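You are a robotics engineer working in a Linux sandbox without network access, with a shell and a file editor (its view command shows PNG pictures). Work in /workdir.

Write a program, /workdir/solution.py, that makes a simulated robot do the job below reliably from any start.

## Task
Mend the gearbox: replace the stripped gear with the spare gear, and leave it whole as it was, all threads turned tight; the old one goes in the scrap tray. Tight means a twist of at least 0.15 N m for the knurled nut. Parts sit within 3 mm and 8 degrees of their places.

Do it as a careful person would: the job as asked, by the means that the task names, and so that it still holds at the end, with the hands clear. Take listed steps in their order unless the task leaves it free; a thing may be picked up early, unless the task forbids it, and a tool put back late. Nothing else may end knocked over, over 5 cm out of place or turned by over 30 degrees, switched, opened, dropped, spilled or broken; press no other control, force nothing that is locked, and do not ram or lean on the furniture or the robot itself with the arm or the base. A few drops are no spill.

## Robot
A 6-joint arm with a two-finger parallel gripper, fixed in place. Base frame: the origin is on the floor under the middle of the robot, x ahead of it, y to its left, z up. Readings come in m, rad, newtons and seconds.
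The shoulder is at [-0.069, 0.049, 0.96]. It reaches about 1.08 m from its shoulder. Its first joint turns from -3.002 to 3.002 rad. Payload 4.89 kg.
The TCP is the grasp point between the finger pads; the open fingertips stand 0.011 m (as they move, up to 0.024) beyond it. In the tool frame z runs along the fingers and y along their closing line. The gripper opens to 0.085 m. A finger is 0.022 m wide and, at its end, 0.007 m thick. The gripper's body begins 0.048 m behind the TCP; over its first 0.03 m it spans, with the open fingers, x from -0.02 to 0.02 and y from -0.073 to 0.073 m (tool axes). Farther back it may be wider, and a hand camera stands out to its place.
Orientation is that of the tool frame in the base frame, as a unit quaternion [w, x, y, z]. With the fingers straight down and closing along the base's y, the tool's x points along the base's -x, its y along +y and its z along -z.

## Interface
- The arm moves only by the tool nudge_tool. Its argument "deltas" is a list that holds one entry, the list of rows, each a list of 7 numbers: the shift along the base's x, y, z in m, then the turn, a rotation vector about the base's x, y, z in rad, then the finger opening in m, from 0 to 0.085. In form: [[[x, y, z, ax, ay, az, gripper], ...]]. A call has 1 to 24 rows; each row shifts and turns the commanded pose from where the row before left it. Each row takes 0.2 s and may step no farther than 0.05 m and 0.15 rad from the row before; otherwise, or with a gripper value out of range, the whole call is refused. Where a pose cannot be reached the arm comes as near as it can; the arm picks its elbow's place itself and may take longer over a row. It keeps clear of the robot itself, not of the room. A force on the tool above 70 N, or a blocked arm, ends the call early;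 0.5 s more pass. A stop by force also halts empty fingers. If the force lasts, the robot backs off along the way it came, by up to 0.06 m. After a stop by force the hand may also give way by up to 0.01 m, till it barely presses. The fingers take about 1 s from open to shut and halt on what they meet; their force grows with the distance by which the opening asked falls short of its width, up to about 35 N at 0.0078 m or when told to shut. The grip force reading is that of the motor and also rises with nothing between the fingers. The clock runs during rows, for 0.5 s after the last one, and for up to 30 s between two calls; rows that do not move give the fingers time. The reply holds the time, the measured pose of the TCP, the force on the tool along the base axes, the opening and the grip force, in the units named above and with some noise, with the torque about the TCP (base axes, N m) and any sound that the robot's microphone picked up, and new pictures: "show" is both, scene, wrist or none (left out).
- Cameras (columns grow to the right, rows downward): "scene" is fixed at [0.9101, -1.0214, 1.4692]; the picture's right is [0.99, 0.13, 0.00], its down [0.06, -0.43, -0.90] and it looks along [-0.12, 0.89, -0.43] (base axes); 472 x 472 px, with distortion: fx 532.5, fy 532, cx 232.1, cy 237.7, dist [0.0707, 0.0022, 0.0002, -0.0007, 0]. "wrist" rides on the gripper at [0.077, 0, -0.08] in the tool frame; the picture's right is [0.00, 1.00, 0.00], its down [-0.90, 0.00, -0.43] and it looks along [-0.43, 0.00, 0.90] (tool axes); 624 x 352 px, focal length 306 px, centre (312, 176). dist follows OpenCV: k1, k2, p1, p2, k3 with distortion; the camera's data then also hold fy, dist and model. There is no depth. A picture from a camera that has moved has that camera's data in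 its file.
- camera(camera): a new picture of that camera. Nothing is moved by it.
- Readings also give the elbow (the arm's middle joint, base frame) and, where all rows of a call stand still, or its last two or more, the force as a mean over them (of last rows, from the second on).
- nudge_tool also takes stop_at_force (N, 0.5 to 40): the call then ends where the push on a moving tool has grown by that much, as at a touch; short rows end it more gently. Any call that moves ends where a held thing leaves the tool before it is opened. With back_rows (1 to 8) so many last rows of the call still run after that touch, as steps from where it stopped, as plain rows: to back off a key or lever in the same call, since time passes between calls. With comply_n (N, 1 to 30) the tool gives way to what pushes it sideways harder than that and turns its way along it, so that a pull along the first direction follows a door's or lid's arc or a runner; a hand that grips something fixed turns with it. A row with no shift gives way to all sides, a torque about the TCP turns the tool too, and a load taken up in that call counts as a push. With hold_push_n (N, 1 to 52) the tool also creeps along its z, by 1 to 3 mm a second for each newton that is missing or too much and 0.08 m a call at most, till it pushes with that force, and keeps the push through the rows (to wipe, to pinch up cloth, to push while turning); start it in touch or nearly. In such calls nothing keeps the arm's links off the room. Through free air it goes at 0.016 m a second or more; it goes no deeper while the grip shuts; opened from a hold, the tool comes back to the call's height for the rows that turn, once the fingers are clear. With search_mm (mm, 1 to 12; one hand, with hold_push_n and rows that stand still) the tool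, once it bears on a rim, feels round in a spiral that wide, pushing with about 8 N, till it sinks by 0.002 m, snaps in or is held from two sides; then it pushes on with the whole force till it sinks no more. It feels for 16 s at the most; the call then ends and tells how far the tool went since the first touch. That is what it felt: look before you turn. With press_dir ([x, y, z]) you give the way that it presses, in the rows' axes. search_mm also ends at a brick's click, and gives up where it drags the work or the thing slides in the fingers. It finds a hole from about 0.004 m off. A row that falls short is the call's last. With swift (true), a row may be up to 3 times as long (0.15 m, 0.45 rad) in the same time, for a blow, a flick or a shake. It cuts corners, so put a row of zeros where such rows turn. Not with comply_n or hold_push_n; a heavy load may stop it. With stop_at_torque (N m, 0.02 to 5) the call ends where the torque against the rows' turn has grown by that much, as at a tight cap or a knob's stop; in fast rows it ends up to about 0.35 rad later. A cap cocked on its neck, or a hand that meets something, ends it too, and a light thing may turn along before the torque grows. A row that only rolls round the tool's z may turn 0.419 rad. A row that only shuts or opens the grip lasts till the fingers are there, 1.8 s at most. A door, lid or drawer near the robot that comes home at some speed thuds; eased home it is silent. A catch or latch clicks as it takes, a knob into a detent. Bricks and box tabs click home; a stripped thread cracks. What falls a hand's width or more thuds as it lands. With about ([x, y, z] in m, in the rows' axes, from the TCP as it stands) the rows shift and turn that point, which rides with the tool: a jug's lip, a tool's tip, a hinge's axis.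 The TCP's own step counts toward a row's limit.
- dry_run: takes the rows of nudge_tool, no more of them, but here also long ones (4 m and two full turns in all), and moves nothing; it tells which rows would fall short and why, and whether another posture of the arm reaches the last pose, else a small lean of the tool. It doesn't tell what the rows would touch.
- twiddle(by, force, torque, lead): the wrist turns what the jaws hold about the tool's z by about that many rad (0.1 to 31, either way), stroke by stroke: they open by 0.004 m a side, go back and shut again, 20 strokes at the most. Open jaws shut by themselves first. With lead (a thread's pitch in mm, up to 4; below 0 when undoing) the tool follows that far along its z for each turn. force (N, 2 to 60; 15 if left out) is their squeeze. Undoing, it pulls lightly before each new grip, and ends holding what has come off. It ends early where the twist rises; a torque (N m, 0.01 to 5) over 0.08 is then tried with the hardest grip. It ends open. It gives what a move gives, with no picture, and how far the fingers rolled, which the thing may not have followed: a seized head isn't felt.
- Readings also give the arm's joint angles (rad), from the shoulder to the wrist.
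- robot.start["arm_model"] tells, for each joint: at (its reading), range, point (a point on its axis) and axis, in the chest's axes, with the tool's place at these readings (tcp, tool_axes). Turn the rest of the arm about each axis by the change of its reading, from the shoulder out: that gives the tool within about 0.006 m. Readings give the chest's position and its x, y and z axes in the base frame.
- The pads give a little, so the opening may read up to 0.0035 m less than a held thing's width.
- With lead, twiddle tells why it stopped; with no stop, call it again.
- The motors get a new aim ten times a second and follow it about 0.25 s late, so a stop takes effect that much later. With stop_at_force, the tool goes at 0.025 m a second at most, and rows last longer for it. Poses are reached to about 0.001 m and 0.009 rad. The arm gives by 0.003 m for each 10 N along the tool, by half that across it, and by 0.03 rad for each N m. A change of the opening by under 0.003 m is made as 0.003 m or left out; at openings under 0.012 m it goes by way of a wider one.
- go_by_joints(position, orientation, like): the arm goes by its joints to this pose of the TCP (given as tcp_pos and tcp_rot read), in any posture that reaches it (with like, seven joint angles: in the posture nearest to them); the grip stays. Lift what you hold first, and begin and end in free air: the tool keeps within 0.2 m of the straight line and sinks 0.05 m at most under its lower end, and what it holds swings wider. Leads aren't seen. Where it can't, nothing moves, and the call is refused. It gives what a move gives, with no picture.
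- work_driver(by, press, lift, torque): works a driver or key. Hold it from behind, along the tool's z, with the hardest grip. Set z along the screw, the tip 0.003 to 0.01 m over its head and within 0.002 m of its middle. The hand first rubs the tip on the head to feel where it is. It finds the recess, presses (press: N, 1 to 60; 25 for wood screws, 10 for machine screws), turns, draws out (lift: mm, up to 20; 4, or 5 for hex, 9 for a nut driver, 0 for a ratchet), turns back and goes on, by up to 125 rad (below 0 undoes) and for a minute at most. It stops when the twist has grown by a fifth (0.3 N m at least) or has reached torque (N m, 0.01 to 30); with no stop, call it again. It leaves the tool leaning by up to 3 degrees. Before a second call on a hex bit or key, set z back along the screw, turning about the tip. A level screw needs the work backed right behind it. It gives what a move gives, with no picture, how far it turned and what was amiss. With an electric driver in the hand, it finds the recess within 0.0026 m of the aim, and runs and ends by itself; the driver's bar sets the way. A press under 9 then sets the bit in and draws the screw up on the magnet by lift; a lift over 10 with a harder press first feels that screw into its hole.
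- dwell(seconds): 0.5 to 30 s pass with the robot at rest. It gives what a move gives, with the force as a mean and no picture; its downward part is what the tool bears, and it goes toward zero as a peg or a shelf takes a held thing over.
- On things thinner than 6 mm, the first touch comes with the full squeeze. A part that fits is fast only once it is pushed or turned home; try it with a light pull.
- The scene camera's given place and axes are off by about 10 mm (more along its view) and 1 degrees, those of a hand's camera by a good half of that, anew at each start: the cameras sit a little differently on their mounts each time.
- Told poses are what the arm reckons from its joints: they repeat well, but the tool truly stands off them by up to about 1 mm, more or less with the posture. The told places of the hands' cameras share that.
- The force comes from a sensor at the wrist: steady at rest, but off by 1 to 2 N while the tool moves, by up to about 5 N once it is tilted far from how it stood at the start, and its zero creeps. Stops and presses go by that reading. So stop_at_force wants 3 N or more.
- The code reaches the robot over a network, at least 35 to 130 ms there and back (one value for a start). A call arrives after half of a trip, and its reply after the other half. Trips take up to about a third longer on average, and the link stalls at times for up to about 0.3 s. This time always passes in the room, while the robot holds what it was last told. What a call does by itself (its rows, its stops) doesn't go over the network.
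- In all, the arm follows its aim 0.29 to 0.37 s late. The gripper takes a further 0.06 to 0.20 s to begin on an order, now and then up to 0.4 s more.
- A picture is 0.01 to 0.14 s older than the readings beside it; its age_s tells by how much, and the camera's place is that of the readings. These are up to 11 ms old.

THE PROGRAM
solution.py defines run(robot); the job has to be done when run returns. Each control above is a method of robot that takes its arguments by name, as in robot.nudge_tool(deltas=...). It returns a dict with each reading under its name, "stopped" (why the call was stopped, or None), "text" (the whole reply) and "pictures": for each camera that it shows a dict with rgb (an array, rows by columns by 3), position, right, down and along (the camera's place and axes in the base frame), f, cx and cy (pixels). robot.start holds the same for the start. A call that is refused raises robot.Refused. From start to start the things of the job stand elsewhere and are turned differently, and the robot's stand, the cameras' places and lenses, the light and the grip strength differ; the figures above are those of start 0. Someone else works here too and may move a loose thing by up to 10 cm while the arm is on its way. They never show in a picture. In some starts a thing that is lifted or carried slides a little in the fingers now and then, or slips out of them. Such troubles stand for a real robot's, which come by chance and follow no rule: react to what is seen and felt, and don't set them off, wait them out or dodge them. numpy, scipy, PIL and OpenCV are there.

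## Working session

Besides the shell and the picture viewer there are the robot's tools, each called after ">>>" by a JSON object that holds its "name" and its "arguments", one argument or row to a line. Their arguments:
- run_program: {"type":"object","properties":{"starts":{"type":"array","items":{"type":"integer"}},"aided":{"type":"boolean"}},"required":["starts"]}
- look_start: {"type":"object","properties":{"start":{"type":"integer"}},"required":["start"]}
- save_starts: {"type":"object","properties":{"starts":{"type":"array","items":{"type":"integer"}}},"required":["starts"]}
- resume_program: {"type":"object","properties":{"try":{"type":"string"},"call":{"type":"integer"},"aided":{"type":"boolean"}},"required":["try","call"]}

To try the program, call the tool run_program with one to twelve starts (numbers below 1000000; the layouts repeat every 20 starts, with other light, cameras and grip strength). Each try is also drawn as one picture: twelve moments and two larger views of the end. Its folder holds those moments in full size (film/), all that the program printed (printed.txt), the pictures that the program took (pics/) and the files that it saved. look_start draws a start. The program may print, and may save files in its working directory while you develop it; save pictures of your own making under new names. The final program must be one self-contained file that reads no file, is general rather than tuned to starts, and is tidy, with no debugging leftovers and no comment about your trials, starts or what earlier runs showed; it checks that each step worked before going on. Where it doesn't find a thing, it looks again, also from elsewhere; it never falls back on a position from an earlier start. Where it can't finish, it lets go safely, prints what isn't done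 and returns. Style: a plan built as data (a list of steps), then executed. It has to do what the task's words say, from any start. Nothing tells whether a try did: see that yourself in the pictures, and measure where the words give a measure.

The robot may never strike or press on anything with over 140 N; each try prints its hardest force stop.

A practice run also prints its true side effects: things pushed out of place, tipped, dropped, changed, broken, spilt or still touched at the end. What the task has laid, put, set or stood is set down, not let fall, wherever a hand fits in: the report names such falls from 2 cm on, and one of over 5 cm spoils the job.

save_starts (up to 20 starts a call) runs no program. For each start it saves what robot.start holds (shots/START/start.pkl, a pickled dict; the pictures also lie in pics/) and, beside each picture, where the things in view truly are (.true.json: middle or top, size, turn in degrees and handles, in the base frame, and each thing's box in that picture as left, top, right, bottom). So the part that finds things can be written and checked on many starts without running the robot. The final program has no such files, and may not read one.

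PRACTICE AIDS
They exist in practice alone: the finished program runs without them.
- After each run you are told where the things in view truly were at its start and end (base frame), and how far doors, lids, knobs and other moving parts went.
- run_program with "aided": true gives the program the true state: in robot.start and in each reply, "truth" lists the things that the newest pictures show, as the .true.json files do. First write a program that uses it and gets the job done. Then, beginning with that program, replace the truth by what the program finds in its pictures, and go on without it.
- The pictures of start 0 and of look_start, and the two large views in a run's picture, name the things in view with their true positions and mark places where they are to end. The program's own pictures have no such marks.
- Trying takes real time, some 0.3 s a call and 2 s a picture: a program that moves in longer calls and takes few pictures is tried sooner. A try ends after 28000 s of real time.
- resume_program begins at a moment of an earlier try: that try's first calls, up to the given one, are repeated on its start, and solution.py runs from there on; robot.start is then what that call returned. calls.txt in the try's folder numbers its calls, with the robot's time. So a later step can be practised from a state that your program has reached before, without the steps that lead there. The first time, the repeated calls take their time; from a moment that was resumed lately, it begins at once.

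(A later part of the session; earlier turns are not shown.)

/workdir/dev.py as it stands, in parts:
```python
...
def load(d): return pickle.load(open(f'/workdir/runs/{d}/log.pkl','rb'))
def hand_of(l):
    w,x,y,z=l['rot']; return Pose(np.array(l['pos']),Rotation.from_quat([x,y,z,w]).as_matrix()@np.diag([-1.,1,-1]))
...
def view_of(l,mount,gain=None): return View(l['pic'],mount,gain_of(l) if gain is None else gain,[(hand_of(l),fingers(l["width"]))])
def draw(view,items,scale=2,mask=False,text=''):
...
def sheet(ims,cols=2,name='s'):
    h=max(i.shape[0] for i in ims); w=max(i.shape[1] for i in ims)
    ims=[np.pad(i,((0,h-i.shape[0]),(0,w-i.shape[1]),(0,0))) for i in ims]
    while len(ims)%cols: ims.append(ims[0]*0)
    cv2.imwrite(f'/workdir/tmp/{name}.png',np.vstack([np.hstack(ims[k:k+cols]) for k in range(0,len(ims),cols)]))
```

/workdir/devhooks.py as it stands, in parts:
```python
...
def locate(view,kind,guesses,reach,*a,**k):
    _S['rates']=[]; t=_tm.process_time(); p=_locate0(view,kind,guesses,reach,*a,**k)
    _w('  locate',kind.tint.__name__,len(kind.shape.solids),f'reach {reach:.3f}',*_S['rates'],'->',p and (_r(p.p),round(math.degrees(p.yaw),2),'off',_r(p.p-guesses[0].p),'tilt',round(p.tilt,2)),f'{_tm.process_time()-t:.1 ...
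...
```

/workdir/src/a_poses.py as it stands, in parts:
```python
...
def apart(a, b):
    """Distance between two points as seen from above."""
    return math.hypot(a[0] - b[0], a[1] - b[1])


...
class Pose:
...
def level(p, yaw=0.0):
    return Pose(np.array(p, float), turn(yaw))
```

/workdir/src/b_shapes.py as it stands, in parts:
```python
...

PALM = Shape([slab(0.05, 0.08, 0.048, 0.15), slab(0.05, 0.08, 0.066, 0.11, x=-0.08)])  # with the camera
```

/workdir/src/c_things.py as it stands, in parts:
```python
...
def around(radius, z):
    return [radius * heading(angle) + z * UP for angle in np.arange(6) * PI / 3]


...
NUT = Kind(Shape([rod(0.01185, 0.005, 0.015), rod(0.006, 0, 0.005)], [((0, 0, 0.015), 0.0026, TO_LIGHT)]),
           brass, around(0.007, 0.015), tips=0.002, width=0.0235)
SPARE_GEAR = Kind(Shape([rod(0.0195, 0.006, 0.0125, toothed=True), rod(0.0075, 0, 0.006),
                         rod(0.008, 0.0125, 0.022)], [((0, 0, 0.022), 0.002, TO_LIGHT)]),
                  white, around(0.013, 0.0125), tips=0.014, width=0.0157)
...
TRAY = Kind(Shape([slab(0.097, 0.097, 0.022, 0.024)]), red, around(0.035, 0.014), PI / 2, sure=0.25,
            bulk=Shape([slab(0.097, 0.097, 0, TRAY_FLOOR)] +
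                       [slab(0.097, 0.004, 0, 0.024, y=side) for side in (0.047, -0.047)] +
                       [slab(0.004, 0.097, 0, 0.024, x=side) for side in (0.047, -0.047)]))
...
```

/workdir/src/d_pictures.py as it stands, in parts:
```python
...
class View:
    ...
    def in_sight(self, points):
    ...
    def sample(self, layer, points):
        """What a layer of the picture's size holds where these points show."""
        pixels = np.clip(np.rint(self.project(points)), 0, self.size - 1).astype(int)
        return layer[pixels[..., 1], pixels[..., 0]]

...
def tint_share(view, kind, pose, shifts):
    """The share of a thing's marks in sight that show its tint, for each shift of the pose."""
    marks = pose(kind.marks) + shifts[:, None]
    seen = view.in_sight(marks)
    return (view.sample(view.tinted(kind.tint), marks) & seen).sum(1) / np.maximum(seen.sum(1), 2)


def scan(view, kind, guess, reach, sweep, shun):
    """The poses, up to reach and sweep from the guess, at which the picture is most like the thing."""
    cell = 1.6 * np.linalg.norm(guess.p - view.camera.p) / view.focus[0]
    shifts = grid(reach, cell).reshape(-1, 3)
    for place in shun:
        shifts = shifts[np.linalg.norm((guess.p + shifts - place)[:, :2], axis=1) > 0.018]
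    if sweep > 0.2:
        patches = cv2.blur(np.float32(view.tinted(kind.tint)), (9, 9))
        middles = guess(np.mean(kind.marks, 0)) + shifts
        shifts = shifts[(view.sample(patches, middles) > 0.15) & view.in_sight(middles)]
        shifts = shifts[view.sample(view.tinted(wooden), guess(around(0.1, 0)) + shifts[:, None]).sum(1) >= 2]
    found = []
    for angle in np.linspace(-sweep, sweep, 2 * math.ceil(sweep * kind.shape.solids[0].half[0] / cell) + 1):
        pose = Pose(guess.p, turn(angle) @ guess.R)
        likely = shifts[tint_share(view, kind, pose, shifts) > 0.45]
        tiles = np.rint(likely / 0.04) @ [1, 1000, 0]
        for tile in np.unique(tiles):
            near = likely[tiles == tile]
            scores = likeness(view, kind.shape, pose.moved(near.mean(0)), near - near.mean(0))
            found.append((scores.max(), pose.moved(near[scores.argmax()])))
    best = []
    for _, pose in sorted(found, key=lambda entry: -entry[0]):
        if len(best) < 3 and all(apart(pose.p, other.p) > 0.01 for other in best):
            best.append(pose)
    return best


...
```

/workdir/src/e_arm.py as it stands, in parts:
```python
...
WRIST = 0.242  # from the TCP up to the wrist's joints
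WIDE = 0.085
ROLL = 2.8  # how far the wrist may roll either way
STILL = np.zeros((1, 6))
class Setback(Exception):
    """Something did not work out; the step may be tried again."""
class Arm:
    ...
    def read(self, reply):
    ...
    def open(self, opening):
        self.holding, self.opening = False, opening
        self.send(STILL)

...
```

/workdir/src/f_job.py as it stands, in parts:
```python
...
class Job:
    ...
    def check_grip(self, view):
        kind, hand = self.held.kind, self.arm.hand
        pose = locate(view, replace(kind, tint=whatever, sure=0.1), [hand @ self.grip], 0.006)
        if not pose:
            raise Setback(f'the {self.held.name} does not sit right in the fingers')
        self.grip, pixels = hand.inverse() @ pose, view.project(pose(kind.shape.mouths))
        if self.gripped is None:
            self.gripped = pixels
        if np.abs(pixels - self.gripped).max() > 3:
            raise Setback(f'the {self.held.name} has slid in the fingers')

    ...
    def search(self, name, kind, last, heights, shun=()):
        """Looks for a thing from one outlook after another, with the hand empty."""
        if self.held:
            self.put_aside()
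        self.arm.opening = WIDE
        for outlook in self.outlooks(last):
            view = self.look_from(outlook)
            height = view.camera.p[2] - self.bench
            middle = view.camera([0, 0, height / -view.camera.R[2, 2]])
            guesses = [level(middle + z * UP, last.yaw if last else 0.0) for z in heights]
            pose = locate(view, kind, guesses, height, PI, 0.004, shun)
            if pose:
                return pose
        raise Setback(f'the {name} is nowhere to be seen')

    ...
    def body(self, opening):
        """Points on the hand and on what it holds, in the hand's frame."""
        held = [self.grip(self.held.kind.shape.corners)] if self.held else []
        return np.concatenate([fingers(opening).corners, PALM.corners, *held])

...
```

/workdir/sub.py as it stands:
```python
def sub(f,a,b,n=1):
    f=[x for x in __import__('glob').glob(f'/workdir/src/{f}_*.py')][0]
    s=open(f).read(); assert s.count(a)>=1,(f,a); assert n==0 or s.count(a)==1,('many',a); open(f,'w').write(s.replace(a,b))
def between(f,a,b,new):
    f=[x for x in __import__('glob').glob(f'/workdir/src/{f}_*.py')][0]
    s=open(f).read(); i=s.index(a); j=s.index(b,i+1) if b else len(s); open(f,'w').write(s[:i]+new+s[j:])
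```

```bash
cd /workdir; grep -h "locate whatever" runs/016_*/dev.txt | awk '{print $4, $7}' | sort | tr '\n' ';'; echo; sed -n 54,66p runs/016_start46/dev.txt | cut -c1-200; cat > t15.py <<'E'
exec(open('dev.py').read())
L=load('016_start51'); ims=[]
l=L[44]; v=view_of(l,l['mount'],l['gain']); g=hand_of(l)@Pose(*l['grip'])
r=scan(v,replace(NUT,tint=whatever),g,0.006,0,()); print([(x.p-g.p)*1000 for x in r])
ims.append(draw(v,[(NUT.shape,g)],2)); ims.append(draw(v,[(NUT.shape,r[0])],2))
L=load('016_start46'); l=L[8]; v=view_of(l,l['mount'],l['gain']); ims.append(draw(v,[(TRAY.shape,level([1.1784,.2851,.7516],math.radians(45.93)))],2))
l=L[7]; v=view_of(l,l['mount'],l['gain']); ims.append(draw(v,[],2))
sheet(ims,2)
E
python t15.py
```

```text
1 0.52(0.80);1 0.53(0.82);1 0.54(0.80);1 0.55(0.79);1 0.56(0.87);1 0.56(0.91);1 0.59(0.82);1 0.59(0.85);1 0.59(0.89);1 0.61(0.89);1 0.61(0.91);1 0.61(0.93);1 0.62(0.90);2 0.05(0.32);2 0.38(0.85);2 0.41(0.81);2 0.44(0.86);2 0.44(0.88);2 0.45(0.84);2 0.45(0.84);2 0.45(0.88);2 0.46(0.85);2 0.46(0.88);2 0.46(0.89);2 0.48(0.91);2 0.49(0.81);2 0.49(0.88);2 0.49(0.91);2 0.50(0.92);2 0.51(0.79);2 0.51(0.96);2 0.52(0.85);2 0.52(0.90);2 0.52(0.91);2 0.52(0.93);2 0.54(0.87);2 0.54(0.91);2 0.55(0.87);2 0.56(0.91);2 0.59(0.95);3 0.13(0.59);3 0.13(0.62);3 0.13(0.62);3 0.13(0.63);3 0.14(0.59);3 0.14(0.64);3 0.15(0.72);3 0.17(0.65);3 0.19(0.74);3 0.19(0.74);3 0.19(0.75);3 0.22(0.80);3 0.23(0.77);3 0.24(0.76);3 0.24(0.77);3 0.24(0.78);3 0.25(0.80);3 0.27(0.83);3 0.29(0.84);3 0.34(0.86);3 0.35(0.84);
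[42.7]     travel<travel<look_from<search [689.2, 320.6, 1108.5] q7 -0.164 w 0.0852 gf 0.1 F [-0.4, 0.4, -0.4] Tz -0.01 
[43.5]     picture<look<look_from<search [689.1, 321.0, 1108.5] q7 -0.161 w 0.0852 gf 0.1 F [-0.2, 0.3, 0.4] Tz -0.01 
[43.5] LOOK 7 look_from<search<survey 
[43.5]   locate white 3 reach 0.438 0.46(0.82) 0.06(0.62) 0.06(0.54) 0.45(0.80) 0.09(0.40) 0.07(0.66) -> ([855.9, 284.5, 772.3], -0.0, 'off', [8.3, -120.0, 23.4], 'tilt', 0.0) 1.2s
[45.7]     travel<travel<look_from<search [689.1, 321.0, 1108.5] q7 -0.161 w 0.0852 gf 0.2 F [-0.8, 0.2, 0.2] Tz -0.01 
[46.5]     picture<look<look_from<search [689.1, 321.0, 1108.5] q7 -0.161 w 0.0852 gf 0.1 F [-0.6, -0.1, -0.4] Tz -0.01 
[46.5] LOOK 8 look_from<search<survey 
[46.5]   locate red 1 reach 0.438 0.28(0.83) 0.00(0.67) 0.08(0.61) -> ([1178.4, 285.1, 751.6], 45.93, 'off', [330.7, -119.4, 2.7], 'tilt', 0.0) 0.5s
[48.0]     picture<look<survey [689.1, 321.0, 1108.5] q7 -0.161 w 0.0852 gf 0.1 F [-0.6, 0.5, 0.0] Tz -0.02 
[48.0] LOOK 9 survey 
[49.8]     travel<travel<look_from<survey [547.6, 262.9, 1029.5] q7 -0.188 w 0.0852 gf 0.1 F [0.1, 0.2, -0.5] Tz -0.01 
[50.6]     picture<look<look_from<survey [547.9, 263.0, 1029.4] q7 -0.188 w 0.0852 gf 0.0 F [-0.3, 0.4, -0.5] Tz 0.0 
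[50.6] LOOK 10 look_from<survey 
[array([ 5.49, -1.37,  0.  ])]
```

View /workdir/tmp/s.png

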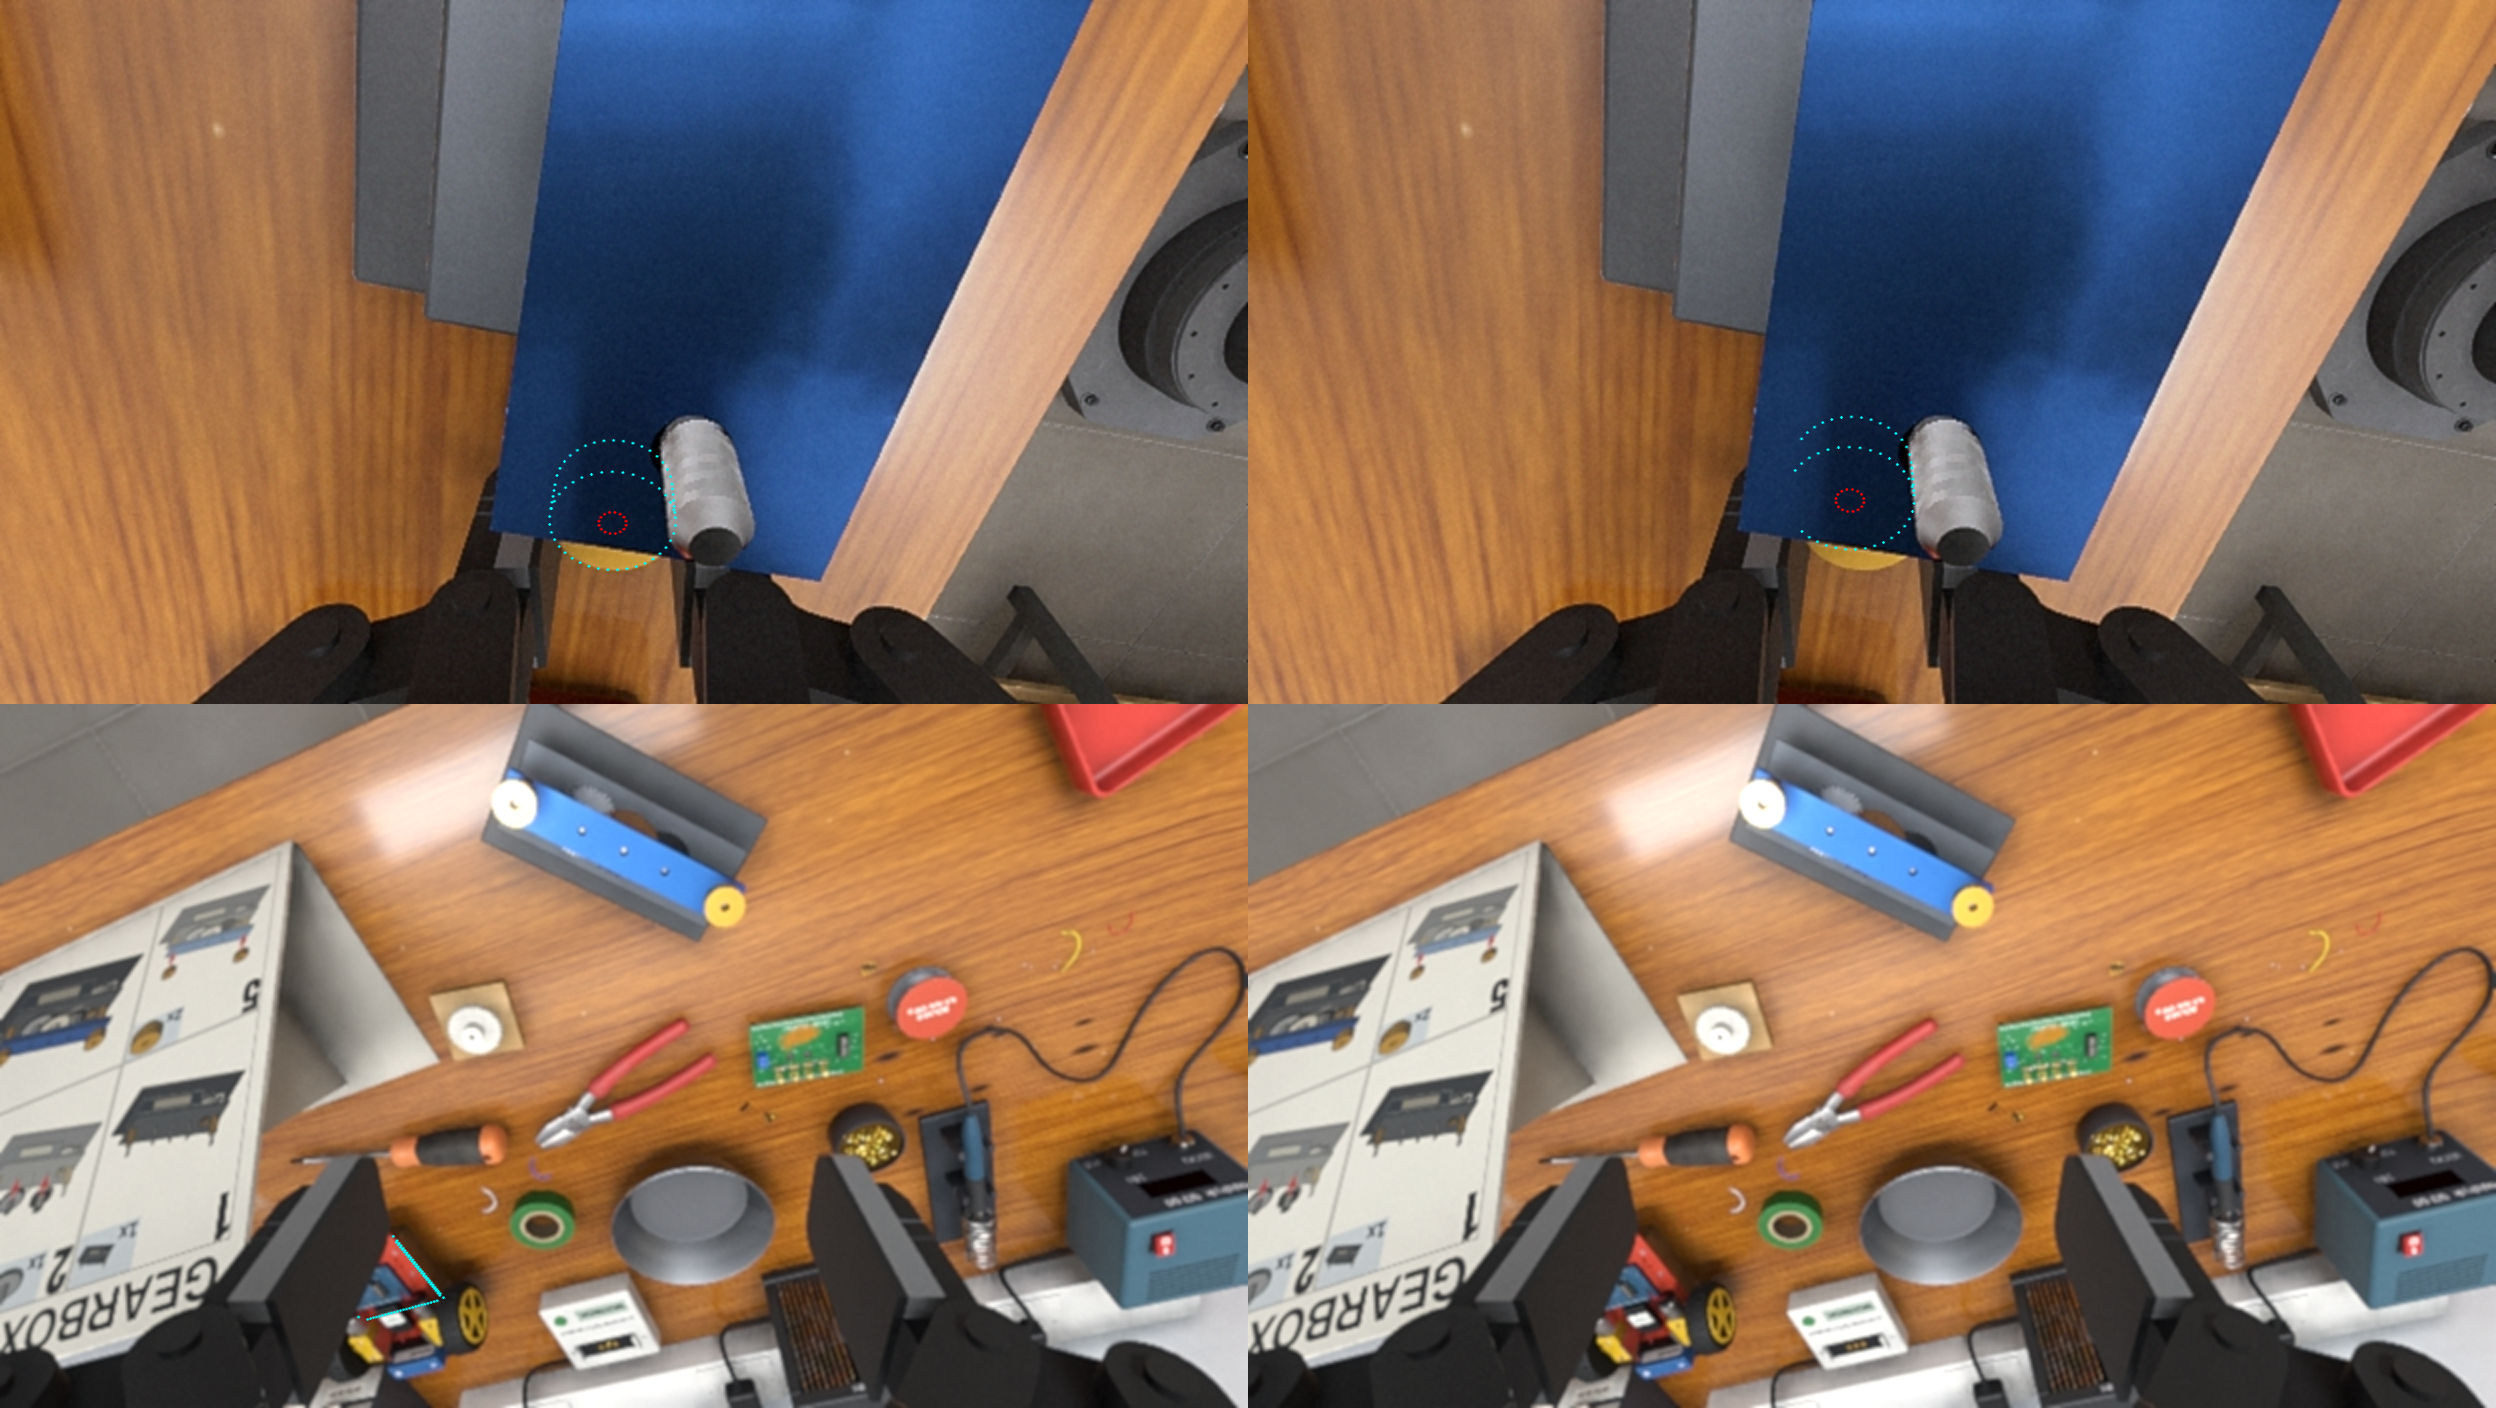

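```bash
cd /workdir; grep -A1 -H "locate whatever 3" runs/016_*/dev.txt | grep -v "^--" | cut -c1-200 | awk 'NR%2{a=$1" "$7} !(NR%2){print a,$2,$3,$4,$5,$6,$7,$8,$9,$10,$11,$12}' | grep -v start46
```

```text
runs/016_start44/dev.txt:[305.9] 0.13(0.62) LOOK 21 lift<take_out<take<scrap grip [-0.0, -0.0, -37.8] -> [-0.2, -0.0, -37.8]
runs/016_start44/dev.txt:[313.5] 0.24(0.76) LOOK 22 look_from<sight_thing<scrap grip [-0.2, -0.0, -37.8] -> [-0.8, -0.6, -37.8]
runs/016_start44/dev.txt:[342.6] 0.13(0.59) LOOK 26 lift<pick_up<take<fit_part grip [-0.1, 0.0, -37.4] -> [-0.5, -0.1, -37.4]
runs/016_start44/dev.txt:[349.4] 0.22(0.80) LOOK 27 look_from<sight_gearbox<slide_on<fit_part grip [-0.5, -0.1, -37.4] -> [-0.1, 0.1, -37.4]
runs/016_start44/dev.txt:[351.8] 0.19(0.74) LOOK 28 look_from<sight_gearbox<slide_on<fit_part grip [-0.1, 0.1, -37.4] -> [-0.4, 0.0, -37.4]
runs/016_start51/dev.txt:[311.4] 0.14(0.59) LOOK 21 lift<take_out<take<scrap grip [-0.2, -0.0, -37.7] -> [0.1, -0.1, -37.7]
runs/016_start51/dev.txt:[319.4] 0.23(0.77) LOOK 22 look_from<sight_thing<scrap grip [0.1, -0.1, -37.7] -> [-0.4, -0.3, -37.7]
runs/016_start51/dev.txt:[349.0] 0.27(0.83) LOOK 26 lift<pick_up<take<fit_part grip [-9.8, 0.0, -38.6] -> [-9.4, -0.5, -38.7]
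runs/016_start51/dev.txt:[356.5] 0.34(0.86) LOOK 27 look_from<sight_gearbox<slide_on<fit_part grip [-9.4, -0.5, -38.7] -> [-8.6, -0.6, -39.0]
runs/016_start51/dev.txt:[358.9] 0.35(0.84) LOOK 28 look_from<sight_gearbox<slide_on<fit_part grip [-8.6, -0.6, -39.0] -> [-9.7, -0.4, -38.6]
runs/016_start55/dev.txt:[309.9] 0.15(0.72) LOOK 21 lift<take_out<take<scrap grip [-0.3, 0.0, -37.1] -> [-0.3, 1.2, -37.1]
runs/016_start55/dev.txt:[317.4] 0.29(0.84) LOOK 22 look_from<sight_thing<scrap grip [-0.3, 1.2, -37.1] -> [1.0, 0.1, -37.1]
runs/016_start55/dev.txt:[345.6] 0.24(0.77) LOOK 26 lift<pick_up<take<fit_part grip [-2.2, -0.0, -38.0] -> [-2.3, 0.2, -38.0]
runs/016_start55/dev.txt:[353.1] 0.25(0.80) LOOK 27 look_from<sight_gearbox<slide_on<fit_part grip [-2.3, 0.2, -38.0] -> [-1.5, 0.9, -38.0]
runs/016_start55/dev.txt:[355.5] 0.24(0.78) LOOK 28 look_from<sight_gearbox<slide_on<fit_part grip [-1.5, 0.9, -38.0] -> [-1.8, 0.9, -38.0]
```

```bash
cd /workdir; cat > t15.py <<'E'
exec(open('dev.py').read())
ims=[]
for d,idx in (('016_start44',(21,22,26,28)),('016_start55',(21,22,26,28)),('016_start51',(21,26,27,28))):
  L=load(d)
  for i in idx:
    l=L[i]; v=view_of(l,l['mount'],l['gain']); g=hand_of(l)@Pose(*l['grip'])
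    p=locate(v,replace(SPARE_GEAR,tint=whatever,sure=0.1),[g],0.006)
    ims.append(draw(v,[(SPARE_GEAR.shape,p)],4)[175*4:310*4,245*4:380*4])
sheet(ims,4)
E
python t15.py
```

```text
(no output)
```

View /workdir/tmp/s.png

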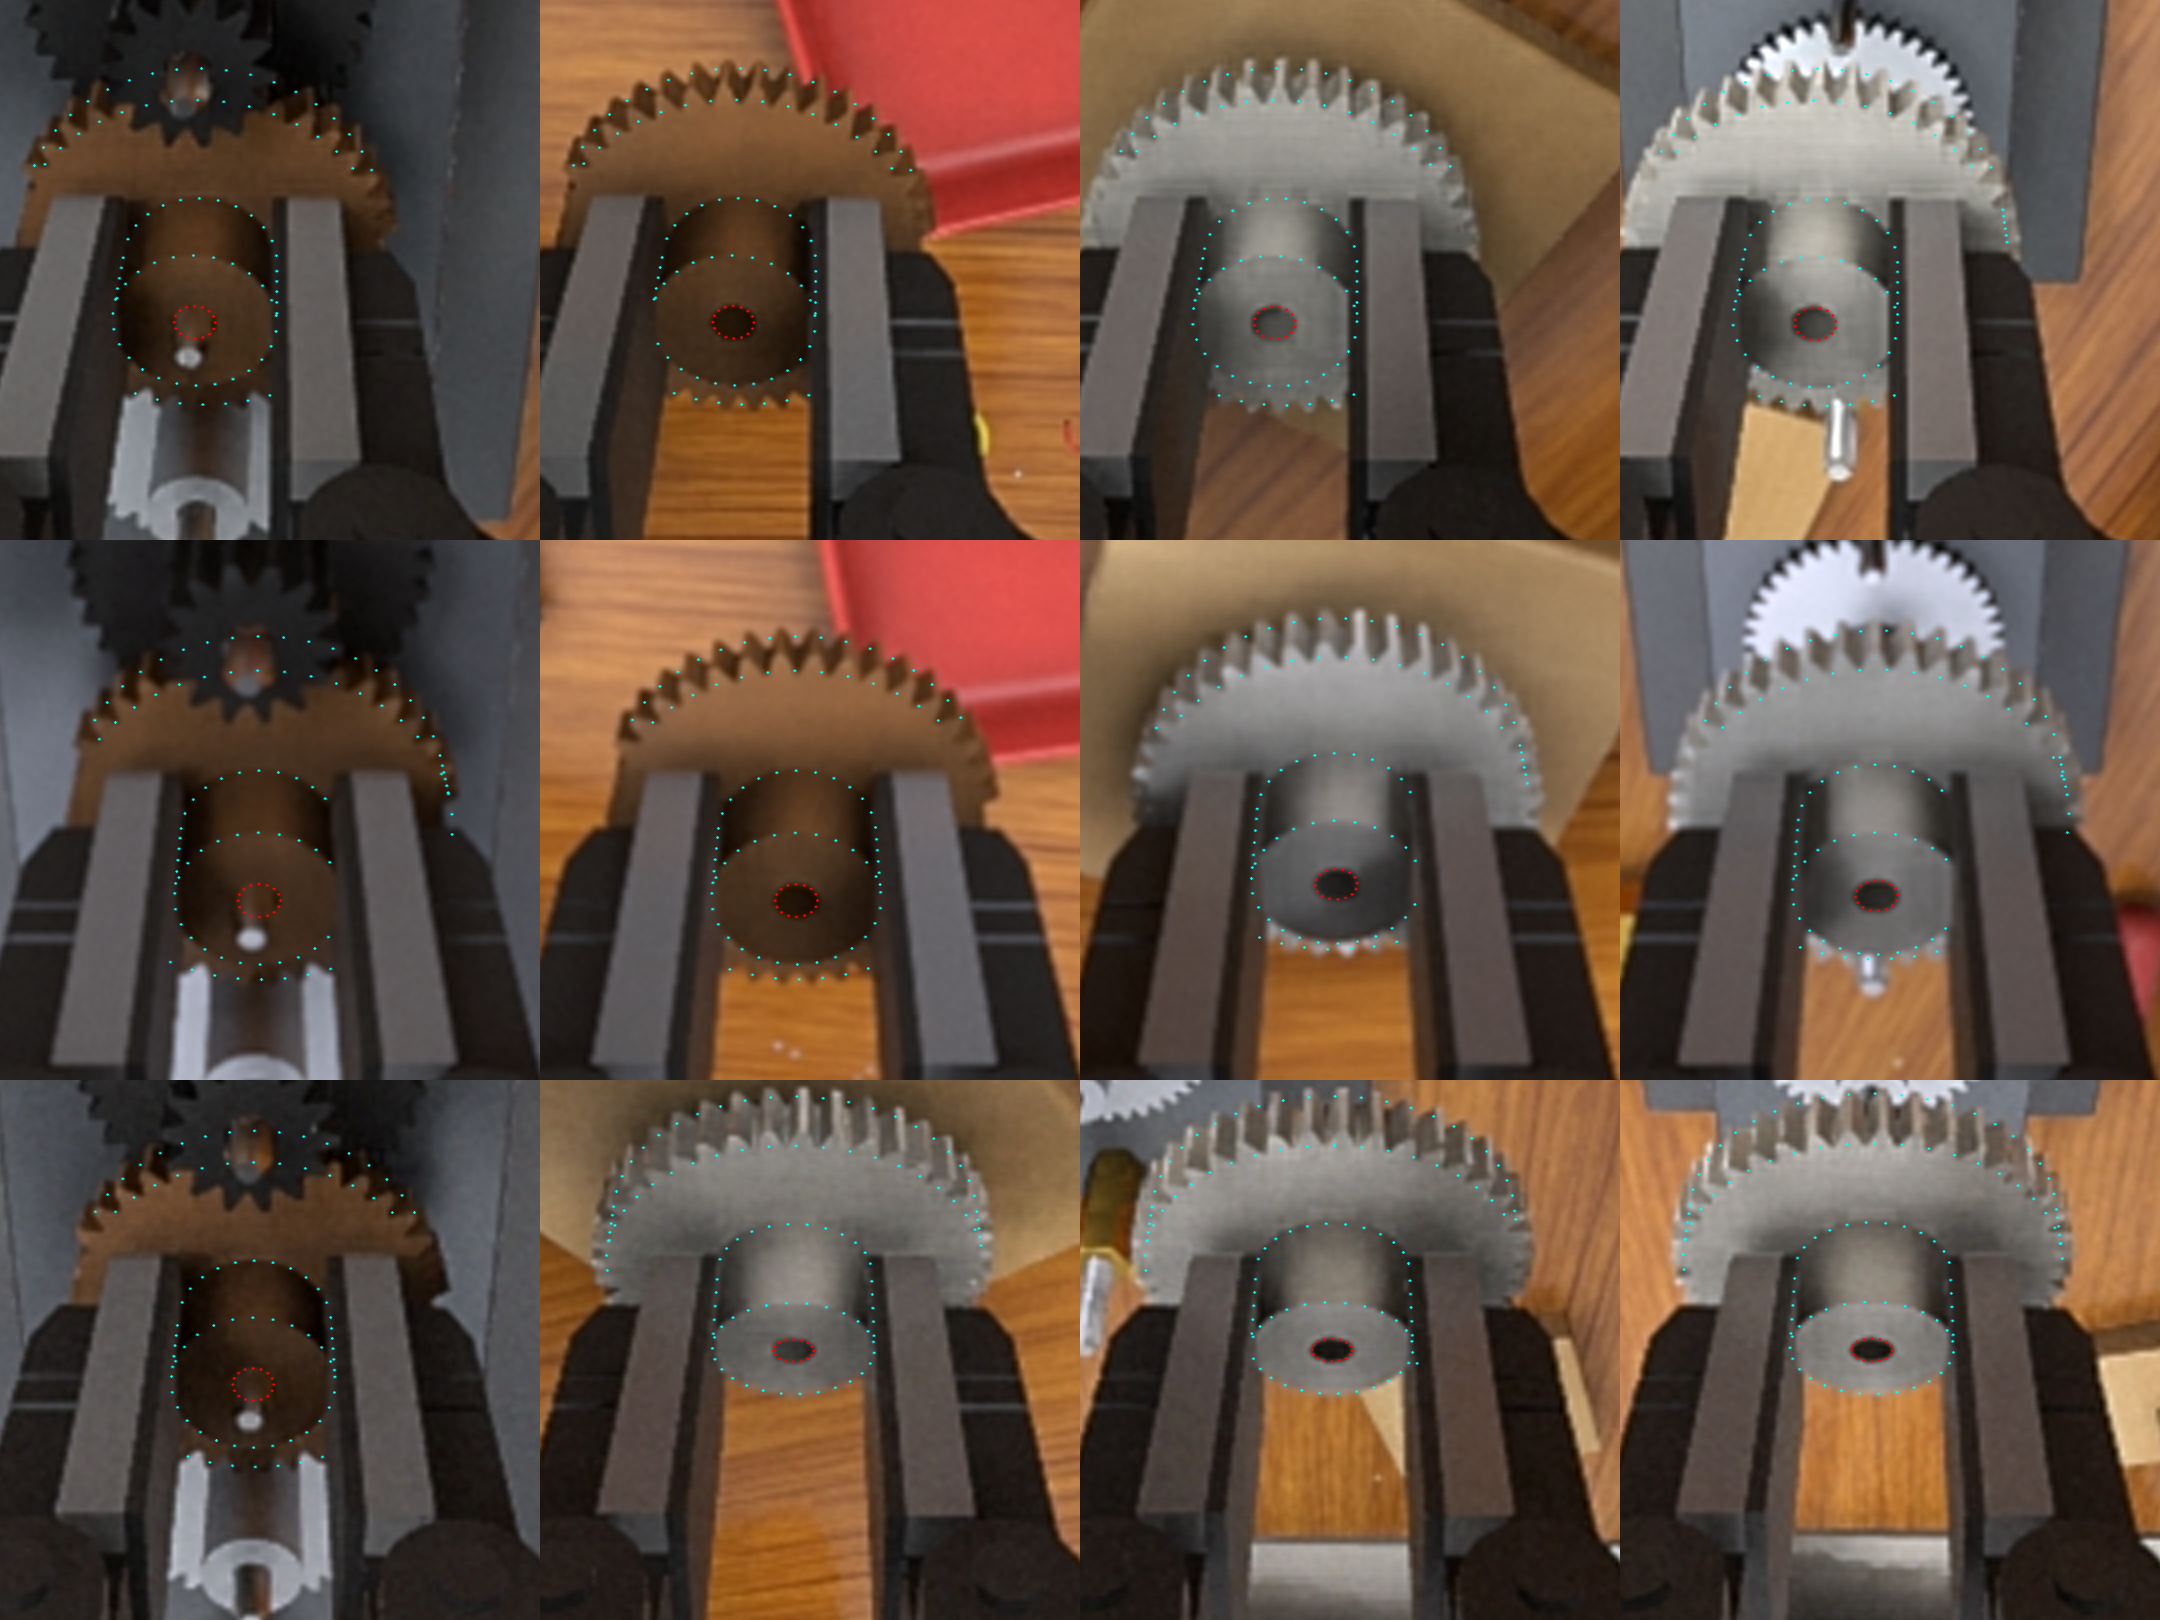

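```bash
cd /workdir; python - <<'E'
from sub import *
sub('d',"""        middles = guess(np.mean(kind.marks, 0)) + shifts
        shifts = shifts[(view.sample(patches, middles) > 0.15) & view.in_sight(middles)]
""","""        shifts = shifts[view.sample(patches, guess(np.mean(kind.marks, 0)) + shifts) > 0.15]
""")
sub('d',"""        likely = shifts[tint_share(view, kind, pose, shifts) > 0.45]
""","""        likely = shifts[tint_share(view, kind, pose, shifts) > 0.45]
        if sweep > 0.2:
            likely = likely[view.in_sight(pose(kind.marks) + likely[:, None]).all(1)]
""")
sub('f',"""            if pose:
                return pose
        raise Setback(f'the {name} is nowhere""","""            if pose and apart(pose.p, self.arm.axis) < FARTHEST:
                return pose
        raise Setback(f'the {name} is nowhere""")
sub('e',"WIDE = 0.085\n","FARTHEST = 1.08  # from the first axis\nWIDE = 0.085\n")
sub('f',"tint=whatever, sure=0.1)","tint=whatever, sure=0.06)")
sub('f','''        """Points on the hand and on what it holds, in the hand's frame."""''','''        """Points on the hand, on what it holds and on the camera's line of sight to that, in the hand's frame."""''')
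sub('f',"PALM.corners, *held])","PALM.corners, SIGHT, *held])")
sub('b',"  # with the camera\n","  # with the camera\nSIGHT = np.linspace([-0.077, 0, 0.08], [-0.025, 0, 0], 12)\n")
E
cat t11.py; (python t11.py 0 2 > tmp/a.txt & python t11.py 1 2 > tmp/b.txt; wait); cat tmp/a.txt tmp/b.txt
```

```text
exec(open('dev.py').read())
cal=pickle.load(open('tmp/cal008.pkl','rb'))
class R:
    class Refused(Exception): pass
    start=pickle.load(open('shots/0/start.pkl','rb'))
ims=[]
todo=[(d[5:],[0,2,3,4,5,6,7,1,1,1,0]) for d in cal]+[(f'015_start{s}',[0,1,2,3,4,5,6,7,8,8,9]) for s in (40,43,51,55)]
for d,seq in todo[int(sys.argv[1])::int(sys.argv[2])]:
    L=load(d); T={o['name']:o for o in L[0]['truth']}
    job=Job(R); seq=iter(seq); t=time.time()
    def picture():
        job.l=L[next(seq)]; job.arm.hand=hand_of(job.l); job.arm.width=job.l['width']; return job.l['pic']
    job.travel=lambda h:None; job.arm.picture=picture
    job.arm.reaches=lambda h: job.arm.stretch(h)<0.903
    job.survey(); t1=time.time()-t
    items=[]; out=[]
    for n in ('first nut','second nut','bridge'):
        th=job.things[n]; job.held=th; th.fitted=False; job.arm.width=th.kind.width
        job.arm.hand=job.hand_on(th.kind,job.gearbox(th.seat),job.along(th.kind is NUT)); job.grip=job.arm.hand.inverse()@level(job.gearbox(th.seat),job.gearbox.yaw)
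        t=time.time(); h=job.free_spot(job.hand_for(UP,0).R); th.pose=h@job.grip; items+=[(th.kind.shape,th.pose),(fingers(th.kind.width+SLACK),h)]
        gap=job.bench_map.room(job.known())(h(job.body(job.arm.width+SLACK)))
        out.append(f'{n[:3]} d {apart(h.p,job.arm.hand.p):.2f} gap {gap*1000:.0f} tw {wrap(h.yaw-bearing(h.p)):.1f} {time.time()-t:.1f}s')
    job.held=None
    for n in ('first nut','second nut','bridge','spare gear'):
        th=job.things[n]; t=time.time(); h=job.best_grip(th)
        gap=job.bench_map.room(job.known(th)+[(th.pose.moved(-UP),s) for s in (th.kind.shape,BLOCK)])(h(job.body(th.kind.width+SLACK)))
        out.append(f'pick {n[:3]} gap {gap*1000:.0f} tw {wrap(h.yaw-bearing(h.p)):.1f} lean {h.tilt:.2f}')
    items.append((fingers(0.03),h)); items.append((PALM,h))
    print(d[-2:],round(t1,1),' | '.join(out),flush=True)
    ims.append(draw(view_of(L[0],job.mount),items,1,text=d[-2:]))
    pickle.dump(ims,open(f'tmp/t11_{sys.argv[1]}.pkl','wb'))
22 34.6 fir d 0.09 gap 21 tw 0.1 0.6s | sec d 0.08 gap 17 tw -0.2 0.6s | bri d 0.18 gap 15 tw 1.9 0.6s | pick fir gap 19 tw 0.3 lean 0.00 | pick sec gap 19 tw -0.3 lean 0.00 | pick bri gap 15 tw -1.2 lean 0.00 | pick spa gap 74 tw 0.0 lean 0.32
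24 32.4 fir d 0.08 gap 19 tw 0.8 0.7s | sec d 0.08 gap 22 tw 0.0 0.7s | bri d 0.11 gap 19 tw -1.0 0.7s | pick fir gap 20 tw 0.8 lean 0.00 | pick sec gap 25 tw 0.0 lean 0.00 | pick bri gap 19 tw -1.0 lean 0.00 | pick spa gap 26 tw -0.5 lean 0.00
26 30.9 fir d 0.08 gap 19 tw -0.2 1.0s | sec d 0.09 gap 18 tw -0.1 0.9s | bri d 0.12 gap 18 tw 0.7 0.9s | pick fir gap 17 tw -0.3 lean 0.00 | pick sec gap 18 tw 0.0 lean 0.00 | pick bri gap 18 tw 0.7 lean 0.00 | pick spa gap 13 tw -1.0 lean 0.00
28 33.1 fir d 0.08 gap 13 tw 0.6 1.0s | sec d 0.08 gap 19 tw 0.5 1.0s | bri d 0.13 gap 16 tw -1.1 1.0s | pick fir gap 16 tw 0.5 lean 0.00 | pick sec gap 16 tw 0.5 lean 0.00 | pick bri gap 37 tw -1.1 lean 0.00 | pick spa gap 36 tw 0.0 lean 0.00
31 39.1 fir d 0.09 gap 3 tw 0.4 1.2s | sec d 0.09 gap 3 tw 0.1 1.1s | bri d 0.19 gap 19 tw -1.4 0.9s | pick fir gap 7 tw 0.0 lean 0.00 | pick sec gap 8 tw 0.0 lean 0.00 | pick bri gap 28 tw -1.4 lean 0.00 | pick spa gap 36 tw 0.0 lean 0.32
35 34.3 fir d 0.08 gap 17 tw 0.5 1.0s | sec d 0.08 gap 19 tw 0.1 0.8s | bri d 0.11 gap 17 tw -1.2 0.7s | pick fir gap 7 tw 0.0 lean 0.00 | pick sec gap 19 tw 0.5 lean 0.00 | pick bri gap 17 tw -1.2 lean 0.00 | pick spa gap 46 tw 0.0 lean 0.12
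40 35.5 fir d 0.08 gap 19 tw -0.0 0.8s | sec d 0.08 gap 17 tw -0.2 0.7s | bri d 0.15 gap 17 tw 0.6 0.7s | pick fir gap 8 tw -0.8 lean 0.00 | pick sec gap 19 tw -0.3 lean 0.00 | pick bri gap 17 tw 0.6 lean 0.00 | pick spa gap 49 tw 0.0 lean 0.04
51 32.8 fir d 0.09 gap 17 tw 0.1 0.5s | sec d 0.09 gap 3 tw 0.1 0.6s | bri d 0.14 gap 11 tw 0.3 0.5s | pick fir gap 24 tw 0.0 lean 0.00 | pick sec gap 8 tw 0.0 lean 0.00 | pick bri gap 17 tw 0.3 lean 0.00 | pick spa gap 57 tw 0.0 lean 0.28
23 34.6 fir d 0.08 gap 17 tw -0.1 0.8s | sec d 0.08 gap 19 tw -0.3 0.8s | bri d 0.15 gap 19 tw 0.2 0.8s | pick fir gap 7 tw -0.8 lean 0.00 | pick sec gap 19 tw -0.3 lean 0.00 | pick bri gap 21 tw 0.2 lean 0.00 | pick spa gap 19 tw -0.8 lean 0.00
25 31.5 fir d 0.08 gap 18 tw -0.2 0.7s | sec d 0.08 gap 17 tw -0.4 0.7s | bri d 0.15 gap 19 tw -0.5 0.7s | pick fir gap 18 tw -0.3 lean 0.00 | pick sec gap 16 tw -0.5 lean 0.00 | pick bri gap 19 tw -0.5 lean 0.00 | pick spa gap 33 tw 0.0 lean 0.12
27 34.6 fir d 0.08 gap 19 tw -0.0 1.0s | sec d 0.08 gap 19 tw 0.0 1.2s | bri d 0.11 gap 19 tw -1.7 1.0s | pick fir gap 19 tw 0.0 lean 0.00 | pick sec gap 15 tw 0.0 lean 0.00 | pick bri gap 24 tw 1.4 lean 0.00 | pick spa gap 19 tw 0.0 lean 0.00
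29 32.4 fir d 0.08 gap 20 tw 0.8 0.7s | sec d 0.07 gap 18 tw -0.1 1.1s | bri d 0.11 gap 16 tw -0.4 1.2s | pick fir gap 22 tw 0.8 lean 0.00 | pick sec gap 18 tw 0.0 lean 0.00 | pick bri gap 21 tw -0.4 lean 0.00 | pick spa gap 53 tw 0.0 lean 0.00
33 39.1 fir d 0.08 gap 19 tw 0.4 0.7s | sec d 0.08 gap 20 tw 0.3 1.1s | bri d 0.14 gap 21 tw -1.5 1.0s | pick fir gap 13 tw 0.5 lean 0.00 | pick sec gap 21 tw 0.3 lean 0.00 | pick bri gap 21 tw -1.5 lean 0.00 | pick spa gap 38 tw 0.0 lean 0.00
39 32.1 fir d 0.08 gap 18 tw 0.9 0.7s | sec d 0.08 gap 18 tw 0.8 0.7s | bri d 0.13 gap 22 tw -0.7 0.7s | pick fir gap 18 tw 0.8 lean 0.00 | pick sec gap 18 tw 0.8 lean 0.00 | pick bri gap 37 tw -0.7 lean 0.00 | pick spa gap 23 tw -0.8 lean 0.00
43 35.3 fir d 0.08 gap 17 tw -0.1 0.7s | sec d 0.08 gap 20 tw -0.1 0.7s | bri d 0.15 gap 19 tw 0.2 0.7s | pick fir gap 7 tw -0.8 lean 0.00 | pick sec gap 19 tw 0.0 lean 0.00 | pick bri gap 19 tw 0.2 lean 0.00 | pick spa gap 23 tw -0.8 lean 0.00
55 29.8 fir d 0.08 gap 17 tw 0.5 1.0s | sec d 0.08 gap 19 tw 0.1 0.9s | bri d 0.11 gap 19 tw -1.4 0.7s | pick fir gap 13 tw 0.5 lean 0.00 | pick sec gap 19 tw 0.8 lean 0.00 | pick bri gap 23 tw -1.4 lean 0.00 | pick spa gap 49 tw 0.0 lean 0.08
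```

```bash
cd /workdir; python - <<'E'
from sub import *
sub('d',"""        if sweep > 0.2:
            likely = likely[view.in_sight(pose(kind.marks) + likely[:, None]).all(1)]
""","")
sub('d',"""        shifts = shifts[view.sample(patches, guess(np.mean(kind.marks, 0)) + shifts) > 0.15]
""","""        shifts = shifts[view.sample(patches, guess(np.mean(kind.marks, 0)) + shifts) > 0.15]
        shifts = shifts[view.in_sight(guess(around(*np.max(kind.marks, 0)[::2])) + shifts[:, None]).all(1)]
""")
sub('b',"[-0.025, 0, 0], 12)","[-0.025, 0, 0.02], 15)")
E
(python t11.py 0 2 > tmp/a.txt & python t11.py 1 2 > tmp/b.txt; wait); cat tmp/a.txt tmp/b.txt
```

```text
22 30.3 fir d 0.09 gap 21 tw 0.1 0.6s | sec d 0.08 gap 17 tw -0.2 0.6s | bri d 0.18 gap 15 tw 1.9 0.5s | pick fir gap 19 tw 0.3 lean 0.00 | pick sec gap 19 tw -0.3 lean 0.00 | pick bri gap 15 tw -1.2 lean 0.00 | pick spa gap 74 tw 0.0 lean 0.32
24 29.8 fir d 0.08 gap 19 tw 0.8 0.8s | sec d 0.08 gap 22 tw 0.0 0.6s | bri d 0.11 gap 19 tw -1.0 0.6s | pick fir gap 20 tw 0.8 lean 0.00 | pick sec gap 25 tw 0.0 lean 0.00 | pick bri gap 19 tw -1.0 lean 0.00 | pick spa gap 26 tw -0.5 lean 0.00
26 25.7 fir d 0.08 gap 19 tw -0.2 0.8s | sec d 0.09 gap 18 tw -0.1 0.7s | bri d 0.12 gap 18 tw 0.7 0.8s | pick fir gap 17 tw -0.3 lean 0.00 | pick sec gap 18 tw 0.0 lean 0.00 | pick bri gap 18 tw 0.7 lean 0.00 | pick spa gap 13 tw -1.0 lean 0.00
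28 28.0 fir d 0.08 gap 19 tw 0.4 0.9s | sec d 0.08 gap 19 tw 0.5 0.8s | bri d 0.13 gap 16 tw -1.1 0.6s | pick fir gap 19 tw 0.5 lean 0.00 | pick sec gap 16 tw 0.5 lean 0.00 | pick bri gap 37 tw -1.1 lean 0.00 | pick spa gap 36 tw 0.0 lean 0.00
31 34.9 fir d 0.09 gap 19 tw 0.4 0.8s | sec d 0.09 gap 19 tw 0.1 0.7s | bri d 0.19 gap 19 tw -1.4 0.5s | pick fir gap 15 tw 0.3 lean 0.00 | pick sec gap 19 tw 0.0 lean 0.00 | pick bri gap 28 tw -1.4 lean 0.00 | pick spa gap 36 tw 0.0 lean 0.32
35 28.3 fir d 0.08 gap 17 tw 0.5 0.7s | sec d 0.08 gap 19 tw 0.1 0.6s | bri d 0.11 gap 17 tw -1.2 0.6s | pick fir gap 7 tw 0.0 lean 0.00 | pick sec gap 19 tw 0.5 lean 0.00 | pick bri gap 17 tw -1.2 lean 0.00 | pick spa gap 46 tw 0.0 lean 0.12
40 30.2 fir d 0.08 gap 17 tw -0.0 0.6s | sec d 0.08 gap 17 tw -0.2 0.6s | bri d 0.18 gap 16 tw 1.3 0.6s | pick fir gap 19 tw 0.0 lean 0.00 | pick sec gap 17 tw -0.3 lean 0.00 | pick bri gap 29 tw 1.3 lean 0.00 | pick spa gap 49 tw 0.0 lean 0.04
51 29.7 fir d 0.09 gap 17 tw 0.1 0.5s | sec d 0.09 gap 19 tw 0.1 0.5s | bri d 0.14 gap 11 tw 0.3 0.5s | pick fir gap 24 tw 0.0 lean 0.00 | pick sec gap 17 tw 0.0 lean 0.00 | pick bri gap 17 tw 0.3 lean 0.00 | pick spa gap 57 tw 0.0 lean 0.28
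23 31.2 fir d 0.08 gap 17 tw -0.1 0.7s | sec d 0.08 gap 19 tw -0.3 0.7s | bri d 0.15 gap 19 tw 0.2 0.9s | pick fir gap 7 tw -0.8 lean 0.00 | pick sec gap 19 tw -0.3 lean 0.00 | pick bri gap 21 tw 0.2 lean 0.00 | pick spa gap 19 tw -0.8 lean 0.00
25 28.9 fir d 0.08 gap 18 tw -0.2 0.6s | sec d 0.08 gap 17 tw -0.4 0.6s | bri d 0.15 gap 19 tw -0.5 0.5s | pick fir gap 18 tw -0.3 lean 0.00 | pick sec gap 16 tw -0.5 lean 0.00 | pick bri gap 19 tw -0.5 lean 0.00 | pick spa gap 33 tw 0.0 lean 0.12
27 28.2 fir d 0.08 gap 19 tw -0.0 0.8s | sec d 0.08 gap 19 tw 0.0 0.7s | bri d 0.11 gap 19 tw -1.2 0.8s | pick fir gap 19 tw 0.0 lean 0.00 | pick sec gap 8 tw 0.0 lean 0.00 | pick bri gap 24 tw -1.2 lean 0.00 | pick spa gap 19 tw 0.0 lean 0.00
29 26.8 fir d 0.08 gap 18 tw 0.8 0.6s | sec d 0.07 gap 18 tw -0.1 0.6s | bri d 0.11 gap 16 tw -0.4 0.9s | pick fir gap 19 tw 0.8 lean 0.00 | pick sec gap 18 tw 0.0 lean 0.00 | pick bri gap 21 tw -0.4 lean 0.00 | pick spa gap 53 tw 0.0 lean 0.00
33 34.7 fir d 0.08 gap 19 tw 0.4 0.5s | sec d 0.08 gap 17 tw 0.3 0.5s | bri d 0.14 gap 17 tw -1.0 0.7s | pick fir gap 17 tw 0.3 lean 0.00 | pick sec gap 18 tw 0.5 lean 0.00 | pick bri gap 21 tw -1.0 lean 0.00 | pick spa gap 38 tw 0.0 lean 0.00
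39 27.1 fir d 0.08 gap 18 tw 0.9 0.6s | sec d 0.08 gap 18 tw 0.8 0.5s | bri d 0.13 gap 22 tw -0.7 0.5s | pick fir gap 18 tw 0.8 lean 0.00 | pick sec gap 16 tw 1.0 lean 0.00 | pick bri gap 30 tw -0.7 lean 0.00 | pick spa gap 23 tw -0.8 lean 0.00
43 30.2 fir d 0.08 gap 17 tw -0.1 0.7s | sec d 0.08 gap 20 tw -0.1 0.7s | bri d 0.15 gap 19 tw 0.2 0.7s | pick fir gap 7 tw -0.8 lean 0.00 | pick sec gap 19 tw 0.0 lean 0.00 | pick bri gap 19 tw 0.2 lean 0.00 | pick spa gap 23 tw -0.8 lean 0.00
55 28.5 fir d 0.08 gap 17 tw 0.5 0.7s | sec d 0.08 gap 19 tw 0.1 0.6s | bri d 0.11 gap 19 tw -1.4 0.6s | pick fir gap 13 tw 0.5 lean 0.00 | pick sec gap 19 tw 0.8 lean 0.00 | pick bri gap 23 tw -1.4 lean 0.00 | pick spa gap 49 tw 0.0 lean 0.08
```

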